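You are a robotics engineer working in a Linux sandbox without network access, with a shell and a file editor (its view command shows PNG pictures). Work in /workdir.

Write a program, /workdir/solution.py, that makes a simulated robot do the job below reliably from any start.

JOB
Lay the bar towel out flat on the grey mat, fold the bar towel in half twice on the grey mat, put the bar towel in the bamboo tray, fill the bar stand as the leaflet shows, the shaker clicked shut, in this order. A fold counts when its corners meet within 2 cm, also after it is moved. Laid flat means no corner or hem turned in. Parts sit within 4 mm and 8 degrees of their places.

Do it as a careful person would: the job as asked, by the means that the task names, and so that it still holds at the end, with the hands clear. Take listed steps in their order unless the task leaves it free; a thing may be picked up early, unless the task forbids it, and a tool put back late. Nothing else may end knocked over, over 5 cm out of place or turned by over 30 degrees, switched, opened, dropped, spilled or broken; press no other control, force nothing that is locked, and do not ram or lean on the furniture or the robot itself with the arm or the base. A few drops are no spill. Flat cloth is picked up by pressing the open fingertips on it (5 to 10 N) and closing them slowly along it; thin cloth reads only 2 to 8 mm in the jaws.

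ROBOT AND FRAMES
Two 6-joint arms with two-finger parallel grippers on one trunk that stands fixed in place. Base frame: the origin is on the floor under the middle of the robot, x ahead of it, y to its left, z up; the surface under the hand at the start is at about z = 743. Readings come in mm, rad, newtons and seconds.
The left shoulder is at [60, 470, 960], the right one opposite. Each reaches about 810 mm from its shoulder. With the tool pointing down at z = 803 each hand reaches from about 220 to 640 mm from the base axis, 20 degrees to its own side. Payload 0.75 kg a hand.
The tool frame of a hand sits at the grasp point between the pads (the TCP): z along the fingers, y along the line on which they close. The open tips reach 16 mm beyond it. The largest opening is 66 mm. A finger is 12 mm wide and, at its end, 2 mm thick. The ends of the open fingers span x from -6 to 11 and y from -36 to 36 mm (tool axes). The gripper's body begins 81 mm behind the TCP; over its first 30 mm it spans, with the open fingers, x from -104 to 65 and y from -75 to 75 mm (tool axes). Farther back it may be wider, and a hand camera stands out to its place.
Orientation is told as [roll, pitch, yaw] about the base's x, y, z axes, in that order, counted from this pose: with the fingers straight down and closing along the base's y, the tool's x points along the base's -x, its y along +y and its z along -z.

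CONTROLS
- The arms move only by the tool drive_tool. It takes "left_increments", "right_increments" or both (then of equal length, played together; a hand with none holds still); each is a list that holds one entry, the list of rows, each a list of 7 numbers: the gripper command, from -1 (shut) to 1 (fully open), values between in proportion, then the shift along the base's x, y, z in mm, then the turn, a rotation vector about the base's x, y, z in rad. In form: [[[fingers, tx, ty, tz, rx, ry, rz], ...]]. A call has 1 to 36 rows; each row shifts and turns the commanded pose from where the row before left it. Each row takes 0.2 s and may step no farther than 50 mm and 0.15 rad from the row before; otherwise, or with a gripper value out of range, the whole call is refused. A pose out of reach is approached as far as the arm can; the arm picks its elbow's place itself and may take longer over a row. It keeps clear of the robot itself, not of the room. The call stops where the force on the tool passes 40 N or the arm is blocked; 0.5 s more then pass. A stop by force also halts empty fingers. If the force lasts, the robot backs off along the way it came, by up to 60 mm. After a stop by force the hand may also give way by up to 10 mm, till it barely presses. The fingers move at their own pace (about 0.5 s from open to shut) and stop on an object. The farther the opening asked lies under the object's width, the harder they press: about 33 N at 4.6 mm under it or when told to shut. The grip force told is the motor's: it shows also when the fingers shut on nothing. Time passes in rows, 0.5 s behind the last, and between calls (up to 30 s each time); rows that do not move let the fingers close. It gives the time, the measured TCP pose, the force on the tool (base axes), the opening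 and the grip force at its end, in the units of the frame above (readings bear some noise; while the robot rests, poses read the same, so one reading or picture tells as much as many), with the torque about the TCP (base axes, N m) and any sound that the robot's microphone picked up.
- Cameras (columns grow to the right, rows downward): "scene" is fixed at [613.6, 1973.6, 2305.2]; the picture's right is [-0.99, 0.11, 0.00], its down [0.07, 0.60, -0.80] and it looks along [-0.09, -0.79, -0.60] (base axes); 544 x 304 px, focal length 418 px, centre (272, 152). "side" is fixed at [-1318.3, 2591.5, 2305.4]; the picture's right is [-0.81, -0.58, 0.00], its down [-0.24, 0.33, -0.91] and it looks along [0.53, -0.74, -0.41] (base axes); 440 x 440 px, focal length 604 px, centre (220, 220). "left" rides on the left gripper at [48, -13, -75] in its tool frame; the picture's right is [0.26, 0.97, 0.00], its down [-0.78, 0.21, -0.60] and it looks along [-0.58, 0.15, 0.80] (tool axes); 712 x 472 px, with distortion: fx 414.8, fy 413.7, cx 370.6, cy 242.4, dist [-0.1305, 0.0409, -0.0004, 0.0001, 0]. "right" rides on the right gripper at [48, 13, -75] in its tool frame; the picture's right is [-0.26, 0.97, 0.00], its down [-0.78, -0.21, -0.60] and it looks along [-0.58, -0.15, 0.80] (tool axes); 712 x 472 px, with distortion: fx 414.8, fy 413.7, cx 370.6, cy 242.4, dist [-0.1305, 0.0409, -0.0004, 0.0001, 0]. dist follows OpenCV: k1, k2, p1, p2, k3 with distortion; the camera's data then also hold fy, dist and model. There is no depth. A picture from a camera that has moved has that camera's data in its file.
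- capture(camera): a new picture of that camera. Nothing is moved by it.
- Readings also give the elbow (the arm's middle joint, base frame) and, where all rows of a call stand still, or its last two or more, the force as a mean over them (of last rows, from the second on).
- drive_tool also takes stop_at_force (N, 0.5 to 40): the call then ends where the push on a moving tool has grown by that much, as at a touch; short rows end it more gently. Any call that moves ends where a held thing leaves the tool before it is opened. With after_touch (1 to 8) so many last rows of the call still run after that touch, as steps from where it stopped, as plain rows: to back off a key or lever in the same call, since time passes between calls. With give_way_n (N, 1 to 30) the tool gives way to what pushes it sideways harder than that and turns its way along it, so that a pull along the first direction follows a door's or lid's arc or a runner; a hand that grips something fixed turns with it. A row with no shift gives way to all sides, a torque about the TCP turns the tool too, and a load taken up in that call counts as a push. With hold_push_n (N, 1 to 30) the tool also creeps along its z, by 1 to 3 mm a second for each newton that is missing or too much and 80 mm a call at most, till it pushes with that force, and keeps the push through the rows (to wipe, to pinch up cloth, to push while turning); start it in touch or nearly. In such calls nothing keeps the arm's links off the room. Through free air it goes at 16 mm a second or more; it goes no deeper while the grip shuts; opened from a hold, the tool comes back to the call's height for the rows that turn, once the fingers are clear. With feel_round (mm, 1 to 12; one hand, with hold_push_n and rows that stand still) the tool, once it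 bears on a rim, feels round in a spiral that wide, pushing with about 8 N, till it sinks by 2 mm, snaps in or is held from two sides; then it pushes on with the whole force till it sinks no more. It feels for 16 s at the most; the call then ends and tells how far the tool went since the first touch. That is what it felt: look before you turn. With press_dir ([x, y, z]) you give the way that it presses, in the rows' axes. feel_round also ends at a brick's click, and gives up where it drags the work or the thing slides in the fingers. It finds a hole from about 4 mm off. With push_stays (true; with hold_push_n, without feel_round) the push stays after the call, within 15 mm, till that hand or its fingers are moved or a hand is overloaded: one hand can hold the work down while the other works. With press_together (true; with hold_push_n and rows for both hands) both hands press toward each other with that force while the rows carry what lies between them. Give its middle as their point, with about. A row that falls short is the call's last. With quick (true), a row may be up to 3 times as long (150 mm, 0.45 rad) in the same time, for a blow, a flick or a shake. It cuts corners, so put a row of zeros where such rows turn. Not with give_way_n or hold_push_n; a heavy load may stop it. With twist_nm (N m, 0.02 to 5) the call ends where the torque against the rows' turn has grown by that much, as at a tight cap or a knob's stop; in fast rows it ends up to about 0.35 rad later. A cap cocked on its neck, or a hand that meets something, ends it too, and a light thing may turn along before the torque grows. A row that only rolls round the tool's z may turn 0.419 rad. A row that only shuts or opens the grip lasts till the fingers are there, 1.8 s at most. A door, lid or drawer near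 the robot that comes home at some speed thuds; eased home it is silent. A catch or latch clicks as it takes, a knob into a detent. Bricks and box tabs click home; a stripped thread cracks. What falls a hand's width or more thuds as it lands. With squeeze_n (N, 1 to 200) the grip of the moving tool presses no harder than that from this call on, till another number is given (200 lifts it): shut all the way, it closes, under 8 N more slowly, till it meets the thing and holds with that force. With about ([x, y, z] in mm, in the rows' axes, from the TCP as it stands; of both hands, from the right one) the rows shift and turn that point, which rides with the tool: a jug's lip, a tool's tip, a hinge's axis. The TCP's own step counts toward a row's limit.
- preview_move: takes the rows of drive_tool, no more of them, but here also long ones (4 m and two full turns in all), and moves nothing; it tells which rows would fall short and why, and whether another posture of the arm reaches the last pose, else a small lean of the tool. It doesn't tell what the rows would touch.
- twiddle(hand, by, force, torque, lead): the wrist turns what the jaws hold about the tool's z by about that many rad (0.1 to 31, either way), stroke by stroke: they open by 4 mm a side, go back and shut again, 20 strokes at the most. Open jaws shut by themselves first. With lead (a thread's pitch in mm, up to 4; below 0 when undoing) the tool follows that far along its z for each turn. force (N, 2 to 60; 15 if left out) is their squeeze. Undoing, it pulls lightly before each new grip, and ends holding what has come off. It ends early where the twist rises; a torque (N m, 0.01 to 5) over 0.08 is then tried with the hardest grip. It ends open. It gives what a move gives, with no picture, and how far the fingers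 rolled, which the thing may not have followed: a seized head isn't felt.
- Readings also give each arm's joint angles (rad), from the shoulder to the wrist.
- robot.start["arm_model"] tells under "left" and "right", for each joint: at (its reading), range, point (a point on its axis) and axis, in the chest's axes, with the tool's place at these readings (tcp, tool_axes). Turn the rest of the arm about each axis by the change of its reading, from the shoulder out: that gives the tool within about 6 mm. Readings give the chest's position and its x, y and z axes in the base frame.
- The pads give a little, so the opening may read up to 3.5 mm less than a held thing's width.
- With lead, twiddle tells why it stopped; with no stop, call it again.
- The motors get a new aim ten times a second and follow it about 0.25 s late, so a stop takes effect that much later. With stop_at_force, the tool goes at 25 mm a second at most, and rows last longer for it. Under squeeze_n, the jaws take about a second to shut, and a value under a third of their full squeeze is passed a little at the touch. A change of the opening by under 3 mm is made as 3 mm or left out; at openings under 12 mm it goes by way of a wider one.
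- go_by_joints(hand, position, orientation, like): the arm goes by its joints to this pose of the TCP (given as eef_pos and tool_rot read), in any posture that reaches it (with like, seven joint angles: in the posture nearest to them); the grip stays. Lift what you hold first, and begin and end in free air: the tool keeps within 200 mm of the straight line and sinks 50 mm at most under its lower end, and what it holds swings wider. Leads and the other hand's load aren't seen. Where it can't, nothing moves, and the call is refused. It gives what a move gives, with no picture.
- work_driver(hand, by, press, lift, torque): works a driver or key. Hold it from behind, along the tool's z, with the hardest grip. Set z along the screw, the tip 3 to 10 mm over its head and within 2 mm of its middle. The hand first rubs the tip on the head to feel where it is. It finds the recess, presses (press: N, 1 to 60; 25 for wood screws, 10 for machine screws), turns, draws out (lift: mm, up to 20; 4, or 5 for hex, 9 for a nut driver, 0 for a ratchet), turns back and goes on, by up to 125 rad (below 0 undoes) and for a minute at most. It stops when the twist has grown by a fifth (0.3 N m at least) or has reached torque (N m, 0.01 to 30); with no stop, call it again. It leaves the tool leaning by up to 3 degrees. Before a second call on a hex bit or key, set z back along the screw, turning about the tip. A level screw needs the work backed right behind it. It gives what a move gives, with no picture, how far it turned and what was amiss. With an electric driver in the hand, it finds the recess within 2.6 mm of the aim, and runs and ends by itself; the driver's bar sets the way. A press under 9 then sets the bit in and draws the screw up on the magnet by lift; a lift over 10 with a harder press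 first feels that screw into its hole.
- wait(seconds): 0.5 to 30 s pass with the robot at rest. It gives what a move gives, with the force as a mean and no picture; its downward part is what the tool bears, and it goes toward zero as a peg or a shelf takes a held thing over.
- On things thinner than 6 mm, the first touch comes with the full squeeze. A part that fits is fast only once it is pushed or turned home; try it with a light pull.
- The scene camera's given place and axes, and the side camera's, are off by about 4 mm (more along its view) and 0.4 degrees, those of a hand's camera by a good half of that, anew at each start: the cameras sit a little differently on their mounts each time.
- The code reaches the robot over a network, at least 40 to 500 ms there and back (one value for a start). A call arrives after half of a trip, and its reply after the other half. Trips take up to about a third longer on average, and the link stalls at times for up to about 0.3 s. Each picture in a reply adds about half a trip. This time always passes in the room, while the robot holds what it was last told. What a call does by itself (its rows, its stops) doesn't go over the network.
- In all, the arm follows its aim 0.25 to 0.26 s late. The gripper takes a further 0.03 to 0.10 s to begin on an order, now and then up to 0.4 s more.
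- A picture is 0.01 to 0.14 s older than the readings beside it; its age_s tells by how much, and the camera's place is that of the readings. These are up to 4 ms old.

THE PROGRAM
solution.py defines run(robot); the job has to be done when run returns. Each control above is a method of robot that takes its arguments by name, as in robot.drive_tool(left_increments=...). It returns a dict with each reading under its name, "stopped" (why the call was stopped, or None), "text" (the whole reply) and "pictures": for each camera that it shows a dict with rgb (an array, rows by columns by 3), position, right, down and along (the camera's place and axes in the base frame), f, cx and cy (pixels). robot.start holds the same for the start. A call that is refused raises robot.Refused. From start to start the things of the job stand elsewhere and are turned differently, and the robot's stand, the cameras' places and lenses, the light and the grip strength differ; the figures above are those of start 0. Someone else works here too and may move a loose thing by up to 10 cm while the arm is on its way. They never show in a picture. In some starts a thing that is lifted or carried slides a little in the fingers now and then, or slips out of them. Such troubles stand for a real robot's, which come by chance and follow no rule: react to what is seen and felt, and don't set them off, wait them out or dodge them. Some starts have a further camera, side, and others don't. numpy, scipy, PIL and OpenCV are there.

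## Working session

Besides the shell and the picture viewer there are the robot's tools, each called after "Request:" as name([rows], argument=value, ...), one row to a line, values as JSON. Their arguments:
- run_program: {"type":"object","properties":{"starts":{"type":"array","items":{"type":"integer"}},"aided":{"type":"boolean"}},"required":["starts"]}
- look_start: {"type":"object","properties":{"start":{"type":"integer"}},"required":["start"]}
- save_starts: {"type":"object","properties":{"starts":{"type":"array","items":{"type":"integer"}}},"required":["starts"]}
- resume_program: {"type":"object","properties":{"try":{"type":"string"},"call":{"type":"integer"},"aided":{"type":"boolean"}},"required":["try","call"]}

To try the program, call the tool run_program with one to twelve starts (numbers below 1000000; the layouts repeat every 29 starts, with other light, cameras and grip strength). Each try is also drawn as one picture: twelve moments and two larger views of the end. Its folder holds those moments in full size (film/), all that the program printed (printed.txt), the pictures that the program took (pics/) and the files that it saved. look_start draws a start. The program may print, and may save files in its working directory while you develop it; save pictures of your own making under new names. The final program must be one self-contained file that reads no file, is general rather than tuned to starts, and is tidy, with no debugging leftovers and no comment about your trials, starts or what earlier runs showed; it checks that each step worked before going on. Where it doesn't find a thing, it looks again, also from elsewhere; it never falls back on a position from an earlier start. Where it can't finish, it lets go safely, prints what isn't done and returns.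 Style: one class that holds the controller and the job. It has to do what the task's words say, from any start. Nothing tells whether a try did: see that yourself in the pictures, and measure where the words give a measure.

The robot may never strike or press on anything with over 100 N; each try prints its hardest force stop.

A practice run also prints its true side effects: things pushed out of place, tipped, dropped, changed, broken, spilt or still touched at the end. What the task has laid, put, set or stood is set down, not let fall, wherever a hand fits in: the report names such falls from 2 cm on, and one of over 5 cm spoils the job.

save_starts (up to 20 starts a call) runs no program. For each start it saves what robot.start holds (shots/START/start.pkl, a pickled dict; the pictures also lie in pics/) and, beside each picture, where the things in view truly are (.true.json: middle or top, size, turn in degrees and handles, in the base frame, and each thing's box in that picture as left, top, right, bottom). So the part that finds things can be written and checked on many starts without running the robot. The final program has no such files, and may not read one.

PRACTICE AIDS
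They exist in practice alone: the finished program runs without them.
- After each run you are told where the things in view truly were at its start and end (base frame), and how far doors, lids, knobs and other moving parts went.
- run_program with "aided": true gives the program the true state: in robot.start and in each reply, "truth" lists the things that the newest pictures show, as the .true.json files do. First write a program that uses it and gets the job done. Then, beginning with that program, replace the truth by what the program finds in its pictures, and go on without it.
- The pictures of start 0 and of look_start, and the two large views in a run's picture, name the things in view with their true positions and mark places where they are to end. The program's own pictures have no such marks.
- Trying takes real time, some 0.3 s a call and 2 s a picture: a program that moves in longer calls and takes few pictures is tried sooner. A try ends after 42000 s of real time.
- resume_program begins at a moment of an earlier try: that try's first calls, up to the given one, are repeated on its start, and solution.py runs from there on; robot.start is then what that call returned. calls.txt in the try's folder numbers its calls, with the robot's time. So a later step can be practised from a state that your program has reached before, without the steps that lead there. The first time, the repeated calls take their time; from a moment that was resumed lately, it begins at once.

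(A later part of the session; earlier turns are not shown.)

```bash
cd /workdir && cat src/00_head.py src/05_funcs.py src/10_arm.py
```

```text
"""Fold the bar towel into its tray, then fill the bar stand as the leaflet shows.

Lengths are in mm and angles in rad. A pose is a pair (position, rotation matrix) in the base frame.
"""
import cv2
import numpy as np
from scipy import ndimage
from scipy.optimize import least_squares
from scipy.spatial.transform import Rotation

HANDS = ("left", "right")
SIDE = {"left": 1, "right": -1}
OTHER = {"left": "right", "right": "left"}
UP = np.array([0.0, 0.0, 1.0])
FINGERS_DOWN = np.diag([-1.0, 1.0, -1.0])

JOINTS = [0, 1, 3, 4, 5, 6]
# How far each joint trails its command: by friction, and for each N m of load by more friction and by yielding.
JOINT_PLAY = np.array([2.7, 7.0, 2.0, 2.6, 4.2, 2.4]) * 1e-3
LOAD_PLAY = 1.8e-3
JOINT_GIVE = np.array([8.0, 4.5, 5.5, 12.0, 12.0, 0.0]) * 1e-3
# Expected size of an arm's errors: joint zeros, bending per N m of its own weight, shift of its foot.
ARM_ERROR = np.r_[np.radians([1, 1, 1, 3, 3, 3]), np.radians([0.01, 0.1, 0.2, 0.3, 0.6, 0.3]), 6, 3, 2]
# The front and the top of the beam that bears the arms.
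BEAM_X, BEAM_Z = 170.0, 850.0

FULL_OPENING = 66.0
TIP = np.array([3.5, 0.0, 15.7])
PAD = np.array([3.0, 0.0, 8.0])
# Straight edges of a finger in the tool frame; y counts outward from the pad.
FINGER_EDGES = np.array([[[7.0, 0.0, 15.65], [0.0, 0.0, 15.69]],
                         [[-2.91, 0.32, 12.0], [-12.57, 2.97, -15.0]],
                         [[8.78, 3.97, 12.0], [13.31, 13.18, -10.0]]])

TABLE_Z = 740.0
MAT_Z = 743.0
MAT_HALF = np.array([170.0, 220.0])
CLOTH_Z = MAT_Z + 1
TRAY_Z = 746.0
TRAY_RIM_Z = 762.0
TRAY_HALF = np.array([101.5, 126.5])
CHART_ORIGIN = np.array([160.0, -720.0, 0.0])
CHART_SIZE = (720, 1400)

TOWEL_HALF = np.array([136.0, 188.0])
PINCH_DEPTH = 32.0
FLAT_CORNER = 0.4
HEM_INSET = 13.0
STUB = 10.0
CLOTH_GAP = 0.25
PLEAT = 52.0
BITE = 38.0
EDGE_ROLL = 0.35

# Outlines of the round bar parts: pairs of height and radius, from the foot up.
PROFILES = {name: np.array(profile, float) for name, profile in {
    "tin": [(0, 24.5), (75, 27.6), (100, 27.7)],
    "dome": [(0, 26.5), (7.9, 26.5), (8, 28.8), (18, 28.8), (26, 26), (32, 20), (36, 12.6), (48.5, 12)],
    "cap": [(0, 16.8), (20, 16.8), (23, 14.8)],
    "jigger": [(0, 17.5), (35, 9), (39, 9), (74, 17.2)],
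    "bottle": [(0, 14), (3, 15.4), (55, 15.5), (67, 7.5), (72.9, 7.5), (73, 9.3), (90, 9.3)],
    "muddler": [(0, 12.5), (30, 13), (72, 8), (84, 8), (107, 11), (114, 11), (123, 8.6), (125, 5)]}.items()}
# The stand's holes: distance along it from its middle, and radius.
HOLES = {"tin": (-74.7, 27.1), "jigger": (-8.2, 19.6), "bottle": (43.9, 17.2), "muddler": (89.3, 14.6)}
STAND_HALF = np.array([110.0, 40.0])
STAND_Z = 770.0
OVER_BAR_Z = 940.0
GOOD_FIT = 0.5
TOUCH_FORCE = 6.0
LABEL_DEGREES = 125
# For each part, in the leaflet's order: the height at which it is gripped, and how deep it sinks into its seat.
GRIPS = {"tin": (94, 22), "dome": (45, 8), "cap": (15, 13.5), "jigger": (69, 22), "bottle": (81, 22), "muddler": (111, 22)}
SITS_ON = {"dome": "tin", "cap": "dome"}


class Trouble(Exception):
    """A step of the job cannot be carried out."""


def norm(v):
    return np.linalg.norm(v, axis=-1)


def unit(v):
    v = np.asarray(v, float)
    return v / np.maximum(np.linalg.norm(v, axis=-1, keepdims=True), 1e-12)


def turn(vector):
    return Rotation.from_rotvec(vector).as_matrix()


def turn_vector(matrix):
    return Rotation.from_matrix(matrix).as_rotvec()


def wrap(angle):
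    return (angle + np.pi) % (2 * np.pi) - np.pi


def bearing(v):
    return np.arctan2(v[1], v[0])


def compass(angle):
    return np.stack([np.cos(angle), np.sin(angle), np.zeros_like(angle)], axis=-1)


def at_height(point, z):
    return np.array([point[0], point[1], z], float)


def attitude(heading, lean=0.0, spin=0.0):
    """Tool rotation with the fingers swung by lean from straight down toward heading, then spun about them."""
    return turn(heading * UP) @ turn([0.0, -lean, 0.0]) @ FINGERS_DOWN @ turn(-spin * UP)


def increments(poses):
    """Rows of shift and turn that lead through poses."""
    return np.array([np.r_[b[0] - a[0], turn_vector(b[1] @ a[1].T)] for a, b in zip(poses, poses[1:])])


def pressing(force):
    """The options of a move during which the tool presses down."""
    return {"hold_push_n": force, "press_dir": [0, 0, -1]}


def sample(image, pixels):
    """Interpolated values of a one-channel image at (column, row) places of any shape."""
    return ndimage.map_coordinates(image, [pixels[..., 1], pixels[..., 0]], order=1, mode="nearest")


def soften(residuals, scale):
    """Residuals under a Cauchy loss, so that outliers weigh little in a least-squares fit."""
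    return np.sign(residuals) * scale * np.sqrt(np.log1p((residuals / scale) ** 2))


def lens_rays(view, pixels):
    """Rays through pixels, in the camera's axes."""
    pixels = np.asarray(pixels, float).reshape(-1, 1, 2)
    if not len(pixels):
        return np.zeros((0, 3))
    matrix = np.array([[view["f"], 0, view["cx"]], [0, view["fy"], view["cy"]], [0, 0, 1]])
    flat = cv2.undistortPointsIter(pixels, matrix, np.asarray(view["dist"]), None, None, (3, 20, 1e-6))
    return np.c_[flat.reshape(-1, 2), np.ones(len(pixels))]


def rays(view, pixels):
    return unit(lens_rays(view, pixels) @ view["axes"].T)


def on_level(view, pixels, z):
    """Where the rays through pixels meet the level plane at height z."""
    ray = rays(view, pixels)
    return view["eye"] + ray * ((z - view["eye"][2]) / np.minimum(ray[:, 2], -1e-3))[:, None]


def project(view, points):
    """Pixels of points; those behind the camera or far beside its view land well outside the picture."""
    local = (np.asarray(points, float) - view["eye"]) @ view["axes"]
    flat = np.clip(local[..., :2] / np.maximum(local[..., 2:], 1e-3), -3, 3)
    x, y = flat[..., 0], flat[..., 1]
    k1, k2, p1, p2, k3 = view["dist"]
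    r2 = x * x + y * y
    radial = 1 + r2 * (k1 + r2 * (k2 + r2 * k3))
    u = x * radial + 2 * p1 * x * y + p2 * (r2 + 2 * x * x)
    v = y * radial + p1 * (r2 + 2 * y * y) + 2 * p2 * x * y
    return np.stack([view["f"] * u + view["cx"], view["fy"] * v + view["cy"]], axis=-1)


def in_picture(view, pixels, margin=4):
    size = np.array(view["rgb"].shape[1::-1])
    return ((pixels >= margin) & (pixels < size - margin)).all(axis=-1)


def meet(origins, directions):
    """The point nearest to several rays, and its largest distance from them."""
    across = np.eye(3) - np.einsum("ni,nj->nij", directions, directions)
    point = np.linalg.lstsq(across.sum(0), np.einsum("nij,nj->i", across, origins), rcond=None)[0]
    return point, norm(np.einsum("nij,nj->ni", across, point - np.asarray(origins))).max()


def disc(radius):
    return cv2.getStructuringElement(cv2.MORPH_ELLIPSE, (2 * radius + 1, 2 * radius + 1))


def grow(mask, radius):
    """Dilate a mask, or erode it for a negative radius."""
    change = cv2.dilate if radius > 0 else cv2.erode
    return change(mask.astype(np.uint8), disc(abs(radius))) > 0


def magenta(rgb):
    """How far a colour lies from green: high for the towel, near zero for greys, low for wood, lowest for gold."""
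    image = np.log(cv2.GaussianBlur(rgb.astype(np.float32), (0, 0), 0.8) + 15)
    return image[..., 0] + image[..., 2] - 2 * image[..., 1]


def chart(view, image, z):
    """A picture redrawn on the level plane at height z, indexed by x and y in mm from CHART_ORIGIN."""
    x, y = np.mgrid[:CHART_SIZE[0] // 4, :CHART_SIZE[1] // 4] * 4 + 1.5
    pixels = project(view, np.dstack([x, y, np.full(x.shape, z)]) + CHART_ORIGIN).astype(np.float32)
    return cv2.remap(image.astype(np.float32), cv2.resize(pixels, CHART_SIZE[::-1]), None, cv2.INTER_LINEAR)


def on_chart(image, points):
    return sample(image.astype(np.float32, copy=False), (np.asarray(points) - CHART_ORIGIN)[..., 1::-1])


def chart_points(cells, z):
    return np.c_[cells, np.full(len(cells), z)] + CHART_ORIGIN


def largest_patch(mask):
    labels, count = ndimage.label(mask)
    return labels == 1 + np.bincount(labels.ravel())[1:].argmax() if count else mask


def fit_line(points):
    """Middle and direction (from the first point toward the last) of a line through points, and their scatter."""
    middle = points.mean(0)
    _, spread, axes = np.linalg.svd(points - middle, full_matrices=False)
    return middle, axes[0] * np.sign(axes[0] @ (points[-1] - points[0]) + 1e-9), spread[1] / np.sqrt(len(points))


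def outline(mask, z):
    """Points 1 mm apart, anticlockwise around a patch of the chart."""
    contour = max(cv2.findContours(mask.astype(np.uint8), cv2.RETR_EXTERNAL, cv2.CHAIN_APPROX_NONE)[0], key=len)
    cells = ndimage.gaussian_filter1d(contour[:, 0, ::-1].astype(float), 1.5, axis=0, mode="wrap")
    length = np.r_[0, np.cumsum(norm(np.diff(cells, axis=0)))]
    return chart_points(np.column_stack([np.interp(np.arange(length[-1]), length, column) for column in cells.T]), z)


def rectangle(points):
    """Middle, axes (nearest to the base's) and size of a patch that is about rectangular."""
    angle = np.radians(cv2.minAreaRect(points[:, :2].astype(np.float32))[2])
    axes = turn(wrap(4 * angle) / 4 * UP)
    low, high = np.percentile(points @ axes, [2, 98], axis=0)
    return axes @ (low + high) / 2, axes, (high - low)[:2] / 0.96


def depth_in(profile, points):
    """How far points lie inside a round part, given in the part's own axes; negative outside."""
    heights, radii = profile.T
    inward = np.interp(points[..., 2], heights, radii) - norm(points[..., :2])
    level = np.minimum(points[..., 2] - heights[0], heights[-1] - points[..., 2])
    return np.where(np.maximum(inward, level) < 0, -np.hypot(inward, level), np.minimum(inward, level))


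def hidden_by(profile, eye, points, behind=False):
    """Whether a round part lies on the lines of sight before points, or also behind them; all in the part's axes."""
    way = unit(points - eye)
    size = profile[-1, 0] / 2 + 20
    lengths = (way @ (profile[-1, 0] / 2 * UP - eye))[:, None] + np.linspace(-size, size, 50)
    inside = depth_in(profile, eye + lengths[..., None] * way[:, None]) > 0.3
    return (inside & (behind | (lengths < norm(points - eye)[:, None]))).any(1)


def ring(height, radius):
    """Points about 4 mm apart on a level circle, and its tangents there."""
    angles = np.linspace(0, 2 * np.pi, int(1.6 * radius), endpoint=False)
    return radius * compass(angles) + height * UP, compass(angles + np.pi / 2)


def silhouette(profile, eye):
    """Points and tangents of a round part's outline and top rim as seen from an eye, in the part's axes."""
    pieces = [ring(*vertex) for vertex in profile[::-1]]
    for (z0, r0), (z1, r1) in zip(profile, profile[1:]):
        cosine = (r0 + (r1 - r0) / (z1 - z0) * (eye[2] - z0)) / norm(eye[:2])
        for way in (1, -1) if abs(cosine) < 1 else ():
            out = compass(bearing(eye) + way * np.arccos(cosine))
            line = np.linspace(r0 * out + z0 * UP, r1 * out + z1 * UP, int((z1 - z0) / 5) + 2)
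            pieces.append((line, np.tile(unit(line[1] - line[0]), (len(line), 1))))
    points, tangents = map(np.concatenate, zip(*pieces))
    keep = ~hidden_by(profile, eye, points, True) | (points[:, 2] == min(profile[-1, 0], eye[2]))
    return points[keep], tangents[keep]


def hand_shape(opening):
    """Points on the fingers and on the front faces of the gripper's body and cameras, in the tool frame."""
    points = []
    for z in np.linspace(-81, 16, 15):
        low, high, thick = (np.interp(z, [-55, -12, 16], ends) for ends in ([-30, -12, -2], [30, 14, 9], [22, 13, 3]))
        points += [(x, side * (opening / 2 + y), z) for x in np.linspace(low, high, 5) for y in (1.6 - z / 10, thick)
                   for side in (1, -1)]
    for low, high, half, z in ((-28, 28, 75, -81), (35, 68, 35, -72), (-110, -40, 25, -100)):
        points += [(x, y, z) for x in np.linspace(low, high, 6) for y in np.linspace(-half, half, half // 6 + 1)]
    return np.array(points)


def placed(pose, points):
    return pose[0] + points @ pose[1].T


def raised(pose, height):
    return pose[0] + height * UP, pose[1]


def lowest_tip(lean):
    """The point in the tool frame with which leaning fingers touch a level surface."""
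    return TIP + [np.clip(25 * lean, -5, 5), 0, 0]


def edge_pose(point, inward, rotation, thickness, opening):
    """A pose with the inner fingertip at a point on cloth of some thickness, and the outer one down on the mat."""
    roll = min(thickness / max(opening, 14), EDGE_ROLL)
    rolled = turn(roll * np.cross(inward, UP)) @ rotation
    tip = at_height(point, MAT_Z) + max(opening, 10) / 2 * (roll * UP - inward)
    return tip - rolled @ lowest_tip(-rotation[2, 0]), rolled


def grip_pose(name, foot, heading, lean):
    rotation = attitude(heading, lean)
    return foot + GRIPS[name][0] * UP - rotation @ PAD, rotation


def grip_width(name):
    return 2 * np.interp(GRIPS[name][0] + 3, *PROFILES[name].T)


class Bartender:
    """Controls the two arms and does the job."""

    def __init__(self, robot):
        self.robot = robot
        self.now = robot.start
        self.arm = {hand: self.read_arm(robot.start, hand) for hand in HANDS}
        self.error = {hand: np.zeros(len(ARM_ERROR)) for hand in HANDS}
        self.slack = {hand: np.zeros(6) for hand in HANDS}
        self.opening = {hand: FULL_OPENING for hand in HANDS}
        self.mount = {hand: self.read_mount(robot.start, hand) for hand in HANDS}
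        self.finger_shadow = {}
        self.mat = None
        self.mat_yaw = 0.0
        self.dice = np.random.default_rng(0)
        self.inset = {}
        self.parts = {}
        self.stand = None
        self.seated = []
        self.held = None
        self.clicks = 0
        #INIT

    # ------------------------------------------------------------------ kinematics

    @staticmethod
    def read_arm(start, hand):
        model = start["arm_model"][hand]
        chest = np.array(start["chest position"])
        return {"at": np.array(model["at"])[JOINTS], "range": np.array(model["range"])[JOINTS],
                "points": np.array(model["point"])[JOINTS] + chest, "axes": unit(np.array(model["axis"])[JOINTS]),
                "tcp": np.array(model["tcp"]) + chest,
                "tool": Rotation.from_matrix(np.array(model["tool_axes"]).T).as_matrix()}

    @staticmethod
    def read_pose(reply, hand):
        rotation = Rotation.from_euler("xyz", reply[hand + "_tool_rot"]).as_matrix() @ FINGERS_DOWN
        return np.array(reply[hand + "_eef_pos"], float), rotation

    def read_mount(self, start, hand):
        picture = start["pictures"][hand]
        position, rotation = self.read_pose(start, hand)
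        axes = Rotation.from_matrix(np.c_[picture["right"], picture["down"], picture["along"]]).as_matrix()
        return rotation.T @ (picture["position"] - position), rotation.T @ axes

    def chain(self, hand, joints):
        """The arm as its motors tell it: TCP, tool rotation, and a point and the axis of each joint."""
        arm = self.arm[hand]
        steps = turn(arm["axes"] * (joints - arm["at"])[:, None])
        rotation, shift = np.eye(3), np.zeros(3)
        points, axes = np.empty((6, 3)), np.empty((6, 3))
        for i, step in enumerate(steps):
            points[i] = rotation @ arm["points"][i] + shift
            axes[i] = rotation @ arm["axes"][i]
            rotation = rotation @ step
            shift = points[i] - rotation @ arm["points"][i]
        return rotation @ arm["tcp"] + shift, rotation @ arm["tool"], points, axes

    def weight_torque(self, hand, joints):
        _, rotation, points, axes = self.chain(hand, joints)
        centres = np.array([points[1:3].mean(0), points[[2, 4]].mean(0), points[4] + rotation @ [10, 0, 80]])
        borne = np.array([0.8, 0.7, 0.8]) * (np.arange(6)[:, None] <= [1, 2, 5])
        lever = borne @ centres - borne.sum(1)[:, None] * points
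        return 9.81e-3 * (lever[:, 0] * axes[:, 1] - lever[:, 1] * axes[:, 0])

    def invert(self, hand, pose, joints):
        """Refine joint angles at which the chain nearly takes a pose."""
        for _ in range(2):
            position, rotation, points, axes = self.chain(hand, joints)
            miss = np.r_[(pose[0] - position) / 300, turn_vector(pose[1] @ rotation.T)]
            jacobian = np.c_[np.cross(axes, position - points) / 300, axes]
            joints = joints + np.linalg.solve(jacobian @ jacobian.T + 2e-3 * np.eye(6), jacobian @ miss)
        return joints

    def joints(self, hand):
        return self.invert(hand, self.read_pose(self.now, hand), np.array(self.now[hand + "_joint angles"])[JOINTS])

    def true_pose(self, hand, joints, error=None, torque=None):
        error = self.error[hand] if error is None else error
        torque = self.weight_torque(hand, joints) if torque is None else torque
        position, rotation, _, _ = self.chain(hand, joints + error[:6] + error[6:12] * torque)
        return position + error[12:], rotation

    def pose(self, hand):
        return self.true_pose(hand, self.joints(hand))

    def tip(self, hand):
        position, rotation = self.pose(hand)
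        return position + rotation @ TIP

    def shoulder(self, hand):
        return self.arm[hand]["points"][1]

    def outward(self, hand, point):
        """Heading from a hand's shoulder to a point."""
        return bearing(np.asarray(point)[:2] - self.shoulder(hand)[:2])

    def posture(self, hand, pose, near=None):
        """Closed-form joint angles with the elbow up, and the forearm rolled least or nearest to given angles."""
        arm = self.arm[hand]
        shoulder, elbow, wrist = arm["points"][[1, 2, 4]]
        upper, lower = norm(elbow - shoulder), norm(wrist - elbow)

        def arm_angles(span):
            length = norm(span)
            lift = np.arccos((upper ** 2 + length ** 2 - lower ** 2) / (2 * upper * length))
            bend = np.arccos((length ** 2 - upper ** 2 - lower ** 2) / (2 * upper * lower))
            return np.array([arm["axes"][0, 2] * bearing(span), np.arccos(span[2] / length) - lift, bend])

        span = pose[0] - norm(arm["tcp"] - wrist) * pose[1][:, 2] - shoulder
        if not 130 < norm(span) < upper + lower - (7 if near is None else 2):
            return None
        joints = np.r_[arm["at"][:3] + arm_angles(span) - arm_angles(wrist - shoulder), 0, 0, 0]
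        _, rotation, _, axes = self.chain(hand, joints)
        frame = np.c_[axes[3], axes[4], np.cross(axes[3], axes[4])]
        m = frame.T @ pose[1] @ rotation.T @ frame
        roll, pitch, spin = np.arctan2(m[1, 0], -m[2, 0]), np.arccos(min(m[0, 0], 1)), np.arctan2(m[0, 1], m[0, 2])
        if abs(wrap(roll - (0 if near is None else near[3]))) > np.pi / 2:
            roll, pitch, spin = wrap(roll + np.pi), -pitch, wrap(spin + np.pi)
        joints[3:] = roll, pitch, spin * np.sign(axes[3] @ axes[5])
        return joints

    def reach(self, hand, pose, near=None):
        """Joint readings at which the hand truly takes a pose, or None if it cannot with ease."""
        error = self.error[hand]
        joints = self.posture(hand, (pose[0] - error[12:], pose[1]), near)
        low, high = (self.arm[hand]["range"] + [0.1, -0.1]).T
        if joints is None or (joints < low).any() or (joints > high).any():
            return None
        exact = self.invert(hand, (pose[0] - error[12:], pose[1]), joints)
        return exact - error[:6] - error[6:12] * self.weight_torque(hand, exact)

    def aloft(self, hand, point, rotation=None):
        """A pose at a point in the air, tipped outward no more than it takes to get there."""
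        point = np.asarray(point, float)
        outward = self.outward(hand, point)
        for tilt in np.arange(0.0, 1.3, 0.05):
            tipped = turn(tilt * compass(outward - np.pi / 2)) @ (attitude(outward) if rotation is None else rotation)
            if self.reach(hand, (point + 8 * unit(point - self.shoulder(hand)), tipped)) is not None:
                break
        return point, tipped

    # ------------------------------------------------------------------ motion

    def gap(self, hand):
        return self.now[hand + "_finger_gap"]

    def force(self, hand):
        return np.array(self.now.get(hand + "_mean force", self.now[hand + "_contact_force"]))

    def drive(self, steps, openings=None, **options):
        """Send rows of (shift, turn) for one or both hands. Tells why they were stopped, if they were."""
        rows, before = {}, {hand: self.joints(hand) for hand in steps}
        for hand, step in steps.items():
            wanted = np.broadcast_to((openings or {}).get(hand, self.opening[hand]), len(step))
            rows[hand] = np.c_[np.clip(wanted / FULL_OPENING * 2 - 1, -1, 1), step]
            self.opening[hand] = float(wanted[-1])
        for first in range(0, max(map(len, rows.values())), 36):
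            batch = {hand + "_increments": [row[first:first + 36].tolist()] for hand, row in rows.items()}
            self.now = self.robot.drive_tool(**batch, **options)
            self.clicks += any(sound in str(self.now.get("heard")) for sound in ("snap", "click"))
            if self.now["stopped"]:
                break
        for hand, joints in before.items():
            moved = self.joints(hand) - joints
            self.slack[hand] = np.where(np.abs(moved) > 0.008, np.sign(moved), self.slack[hand])
        return self.now["stopped"]

    def aim_of(self, hand, joints, slack):
        """The commanded pose that holds the joints there, against their friction and the arm's weight."""
        torque = self.weight_torque(hand, joints)
        return self.chain(hand, joints + slack * (JOINT_PLAY + LOAD_PLAY * np.abs(torque)) - JOINT_GIVE * torque)[:2]

    def follow(self, tracks, **options):
        """Lead the joints through equally long lists of angles, taking up their play on the way."""
        steps, slack = {}, dict(self.slack)
        for hand, track in tracks.items():
            last = self.joints(hand)
            aims = [self.aim_of(hand, last, slack[hand])]
            for joints in track:
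                slack[hand] = np.clip(slack[hand] + (joints - last) * 4 / JOINT_PLAY, -1, 1)
                aims.append(self.aim_of(hand, joints, slack[hand]))
                last = joints
            steps[hand] = increments(aims)
        sizes = [np.maximum(norm(step[:, :3]) / 49, norm(step[:, 3:]) / 0.147) for step in steps.values()]
        pieces = np.max(sizes, axis=0).astype(int) + 1
        stopped = self.drive({hand: np.repeat(step / pieces[:, None], pieces, axis=0) for hand, step in steps.items()},
                             **options)
        self.slack = slack
        return stopped

    def glide(self, paths, step=35.0, **options):
        """Move hands in straight lines through equally long lists of poses, by about step each row."""
        last = {hand: self.pose(hand) for hand in paths}
        tracks = {hand: [self.joints(hand)] for hand in paths}
        for poses in zip(*paths.values()):
            legs = {hand: (pose[0] - last[hand][0], turn_vector(pose[1] @ last[hand][1].T))
                    for hand, pose in zip(paths, poses)}
            count = int(max(max(norm(shift) / step, norm(spin) / max(0.13, step / 330)) for shift, spin in legs.values())) + 1
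            for hand, (shift, spin) in legs.items():
                for part in np.arange(1, count + 1) / count:
                    pose = last[hand][0] + part * shift, turn(part * spin) @ last[hand][1]
                    joints = self.reach(hand, pose, tracks[hand][-1])
                    if joints is None:
                        raise Trouble(f"the {hand} hand cannot reach {np.round(pose[0])}")
                    tracks[hand].append(joints)
            last = dict(zip(paths, poses))
        return self.follow({hand: track[1:] for hand, track in tracks.items()}, **options)

    def swing(self, goals, **options):
        """Move hands through free air by evenly turning their joints."""
        ends, count = {}, 1
        for hand, pose in goals.items():
            ends[hand] = self.reach(hand, pose)
            if ends[hand] is None:
                raise Trouble(f"the {hand} hand cannot reach {np.round(pose[0])}")
            count = max(count, int(np.abs(ends[hand] - self.joints(hand)).max() / 0.14) + 1,
                        int(norm(pose[0] - self.pose(hand)[0]) / 40) + 1)
        return self.follow({hand: np.linspace(self.joints(hand), end, count + 1)[1:] for hand, end in ends.items()},
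                           **options)

    def settle(self, goals, within=1.5, tries=3):
        """Correct what the soft joints left undone."""
        for _ in range(tries):
            off = {hand: [pose] for hand, pose in goals.items() if norm(self.pose(hand)[0] - pose[0]) > within}
            if not off:
                return
            self.glide(off)

    def shift(self, hands, offset, **options):
        poses = {hand: self.pose(hand) for hand in hands}
        return self.glide({hand: [(pose[0] + offset, pose[1])] for hand, pose in poses.items()}, **options)

    def set_fingers(self, hands, opening, rows):
        for _ in range(2):
            ramps = {hand: np.linspace(self.gap(hand), opening, rows + 1)[1:] for hand in hands}
            if not self.drive({hand: np.zeros((rows, 6)) for hand in hands}, ramps):
                return

    def pause(self, seconds):
        self.now = self.robot.wait(seconds=seconds)
```

```bash
cd /workdir && cat src/20_calib.py src/30_cloth_vision.py
```

```text
    # ------------------------------------------------------------------ cameras and calibration

    def look(self, hand):
        """A picture from a hand's camera, with the camera's corrected place."""
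        view = dict(self.robot.capture(camera=hand)["pictures"][hand])
        view.update(hand=hand, joints=self.joints(hand), gap=self.gap(hand))
        view["torque"] = self.weight_torque(hand, view["joints"])
        return self.place_view(view)

    def place_view(self, view, error=None):
        position, rotation = view["tool"] = self.true_pose(view["hand"], view["joints"], error, view["torque"])
        eye, axes = self.mount[view["hand"]]
        view.update(eye=position + rotation @ eye, axes=rotation @ axes)
        return view

    def viewing_pose(self, hand, target, rotation, distance, row=-0.15):
        """The pose in which a camera has the target before it; row shifts the target down the picture."""
        eye, axes = self.mount[hand]
        return target - rotation @ (eye + axes @ unit([0.0, row, 1.0]) * distance), rotation

    @staticmethod
    def crests(strength, normals, where):
        """Sub-pixel places and normals of the pixels at which strength peaks across its normal."""
        rows, columns = np.nonzero(where)
        pixels, normal, middle = np.c_[columns, rows].astype(float), normals[where], strength[where]
        before, after = sample(strength, pixels - normal), sample(strength, pixels + normal)
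        peak = (middle > before) & (middle >= after)
        pixels += normal * (0.5 * (before - after) / (before + after - 2 * middle - 1e-6))[:, None]
        return pixels[peak], normal[peak]

    def mat_marks(self, view):
        """Pixels and normals of the mat's border (normal toward the wood) and of its white cross."""
        image = cv2.GaussianBlur(view["rgb"].astype(np.float32), (0, 0), 1.2)
        light = image.mean(2)
        orange = image[..., 0] - image[..., 2]
        warmth = orange / (3 * light + 15)
        grey = ((warmth < 0.075) & (light > 90) & (image[..., 1] > 0.93 * light)).astype(np.float32)

        slope = np.dstack([cv2.Sobel(orange, -1, 1, 0), cv2.Sobel(orange, -1, 0, 1)]) / 8
        border, out = self.crests(norm(slope), unit(slope), norm(slope) > 5)
        keep = ((sample(grey, border - 4 * out) > 0.9) & (sample(grey, border - 9 * out) > 0.9)
                & (sample(warmth, border + 4 * out) > 0.1) & (sample(light, border + 4 * out) > 65))
        border, out = border[keep], out[keep]

        xx, yy, xy = (cv2.Sobel(light, -1, *order) / 4 for order in ((2, 0), (0, 2), (1, 1)))
        ridge = np.hypot((xx - yy) / 2, xy) - (xx + yy) / 2
        cross, over = self.crests(ridge, compass(0.5 * np.arctan2(-2 * xy, yy - xx))[..., :2], (ridge > 1) & (grey > 0))
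        keep = np.ones(len(cross), bool)
        for step in (7, 11):
            beside = np.array([cross - step * over, cross + step * over])
            shade = sample(light, beside)
            keep &= (sample(light, cross) > shade.max(0) + 5) & (np.ptp(shade, axis=0) < 10)
            keep &= sample(grey, beside).min(0) > 0.9
        pixels, normals = np.r_[border, cross[keep]], np.r_[out, over[keep]]
        inside = np.flatnonzero(in_picture(view, pixels, 7))[::5]
        return pixels[inside], normals[inside], inside < len(border)

    def mat_lines(self, view):
        """For each mark: its ray, the mat axis across its line, the line's offset, and its place on the table."""
        if "marks" not in view:
            view["marks"] = self.mat_marks(view)
        pixels, normals, is_border = view["marks"]
        places = on_level(view, pixels, MAT_Z)
        along = unit(on_level(view, pixels + normals[:, ::-1] * [-1, 1], MAT_Z) - places)
        across = np.cross(UP, along) @ turn(self.mat_yaw * UP)
        axis = np.abs(across).argmax(1)
        facing = across[np.arange(len(axis)), axis]
        keep = (np.abs(facing) > 0.95) & (rays(view, pixels)[:, 2] < -0.2)
        offset = is_border * np.sign(facing) * MAT_HALF[axis]
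        return lens_rays(view, pixels)[keep], axis[keep], offset[keep], places[keep]

    def find_mat(self, views):
        """A rough middle of the mat: the place that most marks agree on."""
        _, axis, offset, places = map(np.concatenate, zip(*map(self.mat_lines, views)))
        middle = []
        for i, span in enumerate(((300, 560), (-200, 200))):
            votes = (places[:, i] - offset)[axis == i]
            choices = np.arange(*span, 5.0)
            support = np.exp(-((votes - choices[:, None]) / 25) ** 2).sum(1)
            if support.max() < 30:
                return None
            middle.append(choices[support.argmax()])
        return at_height(middle, MAT_Z)

    def fit_mount(self, hand, views):
        """Find how a camera sits on its hand from the outline of the open fingers."""
        bright = np.percentile([view["rgb"].max(2) for view in views], 70, axis=0).astype(np.float32)
        self.finger_shadow[hand] = grow(bright < 0.6 * np.percentile(bright, 80), 3)
        bright = cv2.GaussianBlur(bright, (0, 0), 1)
        half = views[0]["gap"] / 2
        edges = np.concatenate([(FINGER_EDGES + [0, half, 0]) * [1, side, 1] for side in (-1, 1)])
        cores = np.repeat([[3, -half, 8], [3, half, 8]], len(FINGER_EDGES), axis=0)
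        points = np.linspace(edges[:, 0], edges[:, 1], 12, axis=1)
        eye, axes = self.mount[hand]

        def camera(change):
            return dict(views[0], eye=eye + 3.0 * change[:3], axes=turn(0.004 * change[3:]) @ axes)

        change = np.zeros(6)
        for width, scale in ((40, 10.0), (20, 3.0), (5, 1.0)):
            pixels = project(camera(change), points)
            out = unit(pixels[:, -1] - pixels[:, 0])[:, ::-1] * [-1, 1]
            out *= np.sign(((pixels[:, 0] - project(camera(change), cores)) * out).sum(1))[:, None]
            steps = np.arange(-width, width, 0.25)
            profile = sample(bright, pixels[:, :, None] + steps[:, None] * out[:, None, None])
            found = pixels + steps[(profile[..., 6:] - profile[..., :-6]).argmax(2) + 3][..., None] * out[:, None]
            change = least_squares(lambda c: np.r_[soften(
                ((project(camera(c), points) - found) * out[:, None]).sum(2).ravel(), scale), c], change).x
        self.mount[hand] = camera(change)["eye"], camera(change)["axes"]

    def fit_arms(self, views):
        """Find the arms' errors and the mat's place from pictures of the mat. Tells the share of marks that fit."""
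        size = len(ARM_ERROR)

        def adopt(values):
            self.error = {hand: values[i * size:(i + 1) * size] * ARM_ERROR for i, hand in enumerate(HANDS)}
            self.mat, self.mat_yaw = at_height(values[-3:-1] * 100, MAT_Z), values[-1] * 0.05
            for view in views:
                self.place_view(view)

        def misses(values):
            adopt(values)
            frame, result = turn(self.mat_yaw * UP), []
            for view, (ray, axis, offset) in zip(views, marks):
                eye, ray = (view["eye"] - self.mat) @ frame, ray @ view["axes"].T @ frame
                aside = offset - eye[axis]
                result.append(view["f"] * (ray[np.arange(len(axis)), axis] * eye[2] + ray[:, 2] * aside)
                              / np.hypot(aside, eye[2]))
            return np.concatenate(result)

        values = np.r_[self.error["left"] / ARM_ERROR, self.error["right"] / ARM_ERROR, self.mat[:2] / 100,
                       self.mat_yaw / 0.05]
        for gate, scale in ((70, 15.0), (20, 3.0), (6, 1.5)):
            marks = []
            for view in views:
                ray, axis, offset, places = self.mat_lines(view)
                local = ((places - self.mat) @ turn(self.mat_yaw * UP))[:, :2]
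                near = (np.abs(local[np.arange(len(axis)), axis] - offset) < gate) & (np.abs(local) < MAT_HALF + gate).all(1)
                marks.append((ray[near], axis[near], offset[near]))
            values = least_squares(lambda v: np.r_[0.15 * soften(misses(v), scale), v[:-3], v[-1]], values,
                                   max_nfev=12).x
        fits = np.abs(misses(values)) < 2
        return fits.sum() / max(len(fits), 50 * len(views))

    def resting_pose(self, hand):
        return np.array([330.0, SIDE[hand] * 330.0, 1010.0]), attitude(-SIDE[hand] * 0.7, 0.1)

    def calibrate(self):
        """Look at the mat from many sides to learn where the hands truly are."""
        for y, lean in ((170, -0.1), (260, 0.2), (130, -0.3)):
            self.swing({hand: (np.array([340.0, SIDE[hand] * y, 1010.0]), attitude(-SIDE[hand] * 0.9, lean))
                        for hand in HANDS})
            self.mat = self.find_mat([self.look(hand) for hand in HANDS])
            if self.mat is not None:
                break
        else:
            raise Trouble("the grey mat is not to be seen")
        # Hand places from the mat's middle (ahead, outward, up), the view's heading beside it, and the lean.
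        stations = ((-140, 250, 200, 0.0, 0.0), (-130, 430, 220, 0.0, 0.1), (0, 400, 200, 0.1, 0.0),
                    (110, 400, 220, 0.0, 0.0), (100, 270, 200, -0.2, 0.0), (0, 270, 290, 0.2, -0.2),
                    (20, 130, 200, -0.6, 0.0), (-40, 150, 190, 0.0, 0.5), (-120, 100, 260, 0.4, -0.1),
                    (-150, 20, 170, 0.3, 0.1), (-60, 50, 90, 0.0, 0.3), (-110, 150, 260, -0.2, 0.4))
        views = []
        for rise in (0, 30):
            for hand in HANDS:
                self.swing({OTHER[hand]: self.resting_pose(OTHER[hand])})
                for x, y, z, aside, lean in stations:
                    position = self.mat + [x, SIDE[hand] * y, z + rise]
                    heading = bearing(self.mat - position) + SIDE[hand] * aside
                    poses = [(position, attitude(heading, lean + more)) for more in (0, 0.2, 0.4)]
                    poses = [pose for pose in poses if self.reach(hand, pose) is not None]
                    if poses:
                        self.swing({hand: poses[0]})
                        views.append(self.look(hand))
                self.fit_mount(hand, [view for view in views if view["hand"] == hand])
            if self.fit_arms(views) > 0.7:
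                return
        raise Trouble("the arms could not be calibrated on the mat")

    # ------------------------------------------------------------------ seeing the towel

    def look_at(self, hand, target, heading, distance=450.0):
        """A picture of a place, as steeply from above as the arm allows, between its open fingers."""
        for lean in np.arange(-0.1, 0.95, 0.1):
            pose = self.viewing_pose(hand, target, attitude(heading, lean), distance)
            if self.reach(hand, pose) is not None:
                break
        self.opening[hand] = FULL_OPENING
        self.swing({hand: pose})
        return self.look(hand)

    def see_towel(self, view):
        """Add to a view what it shows of the towel on the table: its patch of the chart and its outline's corners."""
        seen = view["seen"] = chart(view, ~self.finger_shadow[view["hand"]], CLOTH_Z) > 0.99
        view["tint"] = np.minimum(chart(view, magenta(view["rgb"]), CLOTH_Z), 0.5)
        least = np.interp(chart(view, view["rgb"][..., 1], CLOTH_Z), [140, 210], [0.33, 0.2])
        purple = grow(grow((view["tint"] > least) & seen, -1), 1)
        towel = view["towel"] = ndimage.binary_fill_holes(largest_patch(grow(grow(purple, 9), -9)))
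        view.update(middle=None, corners=[])
        if towel.sum() > 1500:
            view["middle"] = chart_points(np.argwhere(towel), CLOTH_Z).mean(0)
            view["outline"] = outline(towel, CLOTH_Z)
            view["free"] = on_chart(grow(seen, -4), view["outline"]) > 0.5
            view["corners"] = list(self.outline_corners(view))
        return view

    @staticmethod
    def outline_corners(view):
        """The towel's own corners, lying flat, score over 0.45: square, straight, with a stripe along one side."""
        points = view["outline"]
        ahead, behind = np.roll(points, -22, 0) - points, np.roll(points, 22, 0) - points
        angles = (bearing(behind.T) - bearing(ahead.T)) % (2 * np.pi)
        sharpest = (angles < 2.4) & (angles == ndimage.minimum_filter1d(angles, 31, mode="wrap"))
        for i in np.flatnonzero(sharpest & ndimage.minimum_filter1d(view["free"], 41, mode="wrap")):
            lines = [fit_line(points[(i + way * np.arange(5, 35)) % len(points)]) for way in (1, -1)]
            middles, sides, scatter = map(np.array, zip(*lines))
            point = meet(middles, sides)[0]
            point = point if norm(point - points[i]) < 6 else points[i]
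            steps = np.arange(4.0, 45.0)[:, None]
            patch = on_chart(view["tint"], point + steps[:, None] * sides[0] + steps * sides[1])
            profiles = np.array([patch.mean(0), patch.mean(1)])
            long = profiles.var(1).argmax()
            stripe = steps[ndimage.uniform_filter1d(profiles[long], 9).argmin(), 0]
            flaws = abs(sides[0] @ sides[1]) + scatter.max() / 4 + min(abs(stripe - 15.5) / 12, 1) ** 2 / 2
            yield {"point": point, "inward": turn(angles[i] / 2 * UP) @ unit(ahead[i]), "long": sides[long],
                   "short": sides[1 - long], "score": profiles[long].var() / (patch.var() + 1e-3) - flaws}

    @staticmethod
    def stripe_direction(view, around, radius):
        """The way that the towel's stripes mostly run near a point."""
        cells = np.argwhere(grow(view["towel"], -5))
        cells = tuple(cells[norm(chart_points(cells, around[2]) - around) < radius].T)
        slope = [ndimage.gaussian_filter(view["tint"], 2, order)[cells] for order in ((1, 0), (0, 1))]
        return compass(np.angle(((slope[0] + 1j * slope[1]) ** 2).sum()) / 2 + np.pi / 2)

    def find_towel(self):
        """A view that has the towel in its middle, wherever on the table it lies."""
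        for hand, (x, y), heading in (("right", (160, -360), 0.1), ("right", (0, -60), 1.3), ("left", (0, 60), -1.3),
                                      ("right", (-40, -400), -0.3), ("right", (220, -100), 0.7),
                                      ("right", (200, -560), -0.3), ("left", (0, 300), 0.0)):
            view = self.see_towel(self.look_at(hand, self.mat + [x, y, 0], heading))
            if view["middle"] is not None:
                if view["middle"][1] < self.mat[1] - 250:
                    heading = self.outward(hand, view["middle"])
                view = self.see_towel(self.look_at(hand, view["middle"], heading))
            if view["middle"] is not None:
                return view
        raise Trouble("the towel is not to be seen")

    def measure_towel(self, views):
        """How the towel lies, from two views from opposite sides: its rectangle, and how far each corner falls short."""
        one, other = views
        covered = (one["towel"] | ~one["seen"]) & (other["towel"] | ~other["seen"]) & (one["towel"] | other["towel"])
        if covered.sum() < 3000:
            raise Trouble("the towel is not where it was laid")
        points = chart_points(np.argwhere(covered), CLOTH_Z)
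        middle, axes, size = rectangle(points)
        blunt = size.sum() / 2 - ((points - middle) @ axes @ [[1, 1, -1, -1], [1, -1, 1, -1], [0, 0, 0, 0]]).max(0)
        self.say('RECT', middle - self.mat, bearing(axes[:, 0]), size, len(points), blunt); self.tw()  #DBG
        return {"views": views, "points": points, "middle": middle, "axes": axes, "size": size, "blunt": blunt}

    @staticmethod
    def lies_as(towel, size, within):
        return (np.abs(towel["size"] - size) < within).all() and towel["blunt"].max() < 11

    def inspect_corner(self, hand, towel, way):
        """Look closely at the laid towel's far (way 1) or near corner on a hand's side."""
        out = towel["axes"] @ [way, SIDE[hand], 0]
        place = towel["points"][(towel["points"] @ out).argmax()] - 10 * out
        corners = self.see_towel(self.look_at(hand, place, -SIDE[hand] * 1.2, 250))["corners"]
        if not corners:
            raise Trouble("the towel's corner is not to be seen")
        return max(corners, key=lambda corner: corner["point"] @ out + 30 * corner["score"])

    def survey_mat(self):
        """Look at the mat from both sides. Tells how the towel lies."""
        goals = {}
        for hand in HANDS:
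            for back in range(0, 160, 8):
                goals[hand] = self.mat + [-75, SIDE[hand] * (320 + back), 370 - back / 3], attitude(-SIDE[hand] * np.pi / 2)
                if self.reach(hand, goals[hand]) is not None:
                    break
        self.opening = dict.fromkeys(HANDS, FULL_OPENING)
        self.swing(goals)
        return self.measure_towel([self.see_towel(self.look(hand)) for hand in HANDS])

    def see_tray(self, view):
        """The best match in a view for the tray's rim, a thin bright line on wood: its strength, middle and yaw."""
        light = cv2.GaussianBlur(np.log(chart(view, view["rgb"][..., 1], TRAY_RIM_Z) + 15), (0, 0), 1.2)
        wood = (view["rgb"][..., 0] > 1.2 * view["rgb"][..., 2]) & ~self.finger_shadow[view["hand"]]
        layers = np.dstack([light, chart(view, wood, TRAY_RIM_Z)])[::2, ::2]
        half = np.round((TRAY_HALF + 3) / 2).astype(int)
        matches = []
        for degrees in np.arange(-90, 90, 1.5):
            warp = cv2.getRotationMatrix2D((175, 125), -degrees, 1) + [[0, 0, 25], [0, 0, 75]]
            light, wood = np.moveaxis(cv2.warpAffine(layers, warp, (400, 400)), 2, 0)
            sides = []
            for axis in (0, 1):
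                ridge = light - np.maximum(np.roll(light, 3, axis), np.roll(light, -3, axis))
                line = ndimage.uniform_filter1d(np.clip(ridge / 0.1, 0, 1) * wood, 2 * half[1 - axis] - 12, 1 - axis)
                sides += [np.roll(line, way * half[axis], axis) for way in (1, -1)]
            match = np.sort(sides, axis=0)[:3].mean(0)
            row, column = np.unravel_index(match.argmax(), match.shape)
            cell = 2 * cv2.invertAffineTransform(warp) @ [column, row, 1]
            matches.append((match.max(), chart_points(cell[None, ::-1], TRAY_Z)[0], np.radians(degrees)))
        return max(matches, key=lambda match: match[0])

    def find_tray(self):
        """The tray's middle, and the heading across its long sides."""
        for x, y, heading in ((-60, -400, -0.5), (-60, -400, 0.6), (60, -420, 0.0), (-40, -520, -0.3), (0, -280, 0.6)):
            view = self.look_at("right", self.mat + [x, y, 0], heading, 480)
            strength, middle, yaw = self.see_tray(view)
            self.say('tray', strength, middle, yaw)  #DBG
            if strength > 0.3:
                return middle, yaw
        raise Trouble("the bamboo tray is not to be seen")

    def survey_tray(self, tray):
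        return self.measure_towel([self.see_towel(self.look_at("right", tray, heading, 330)) for heading in (-1.5, 1.5)])
```

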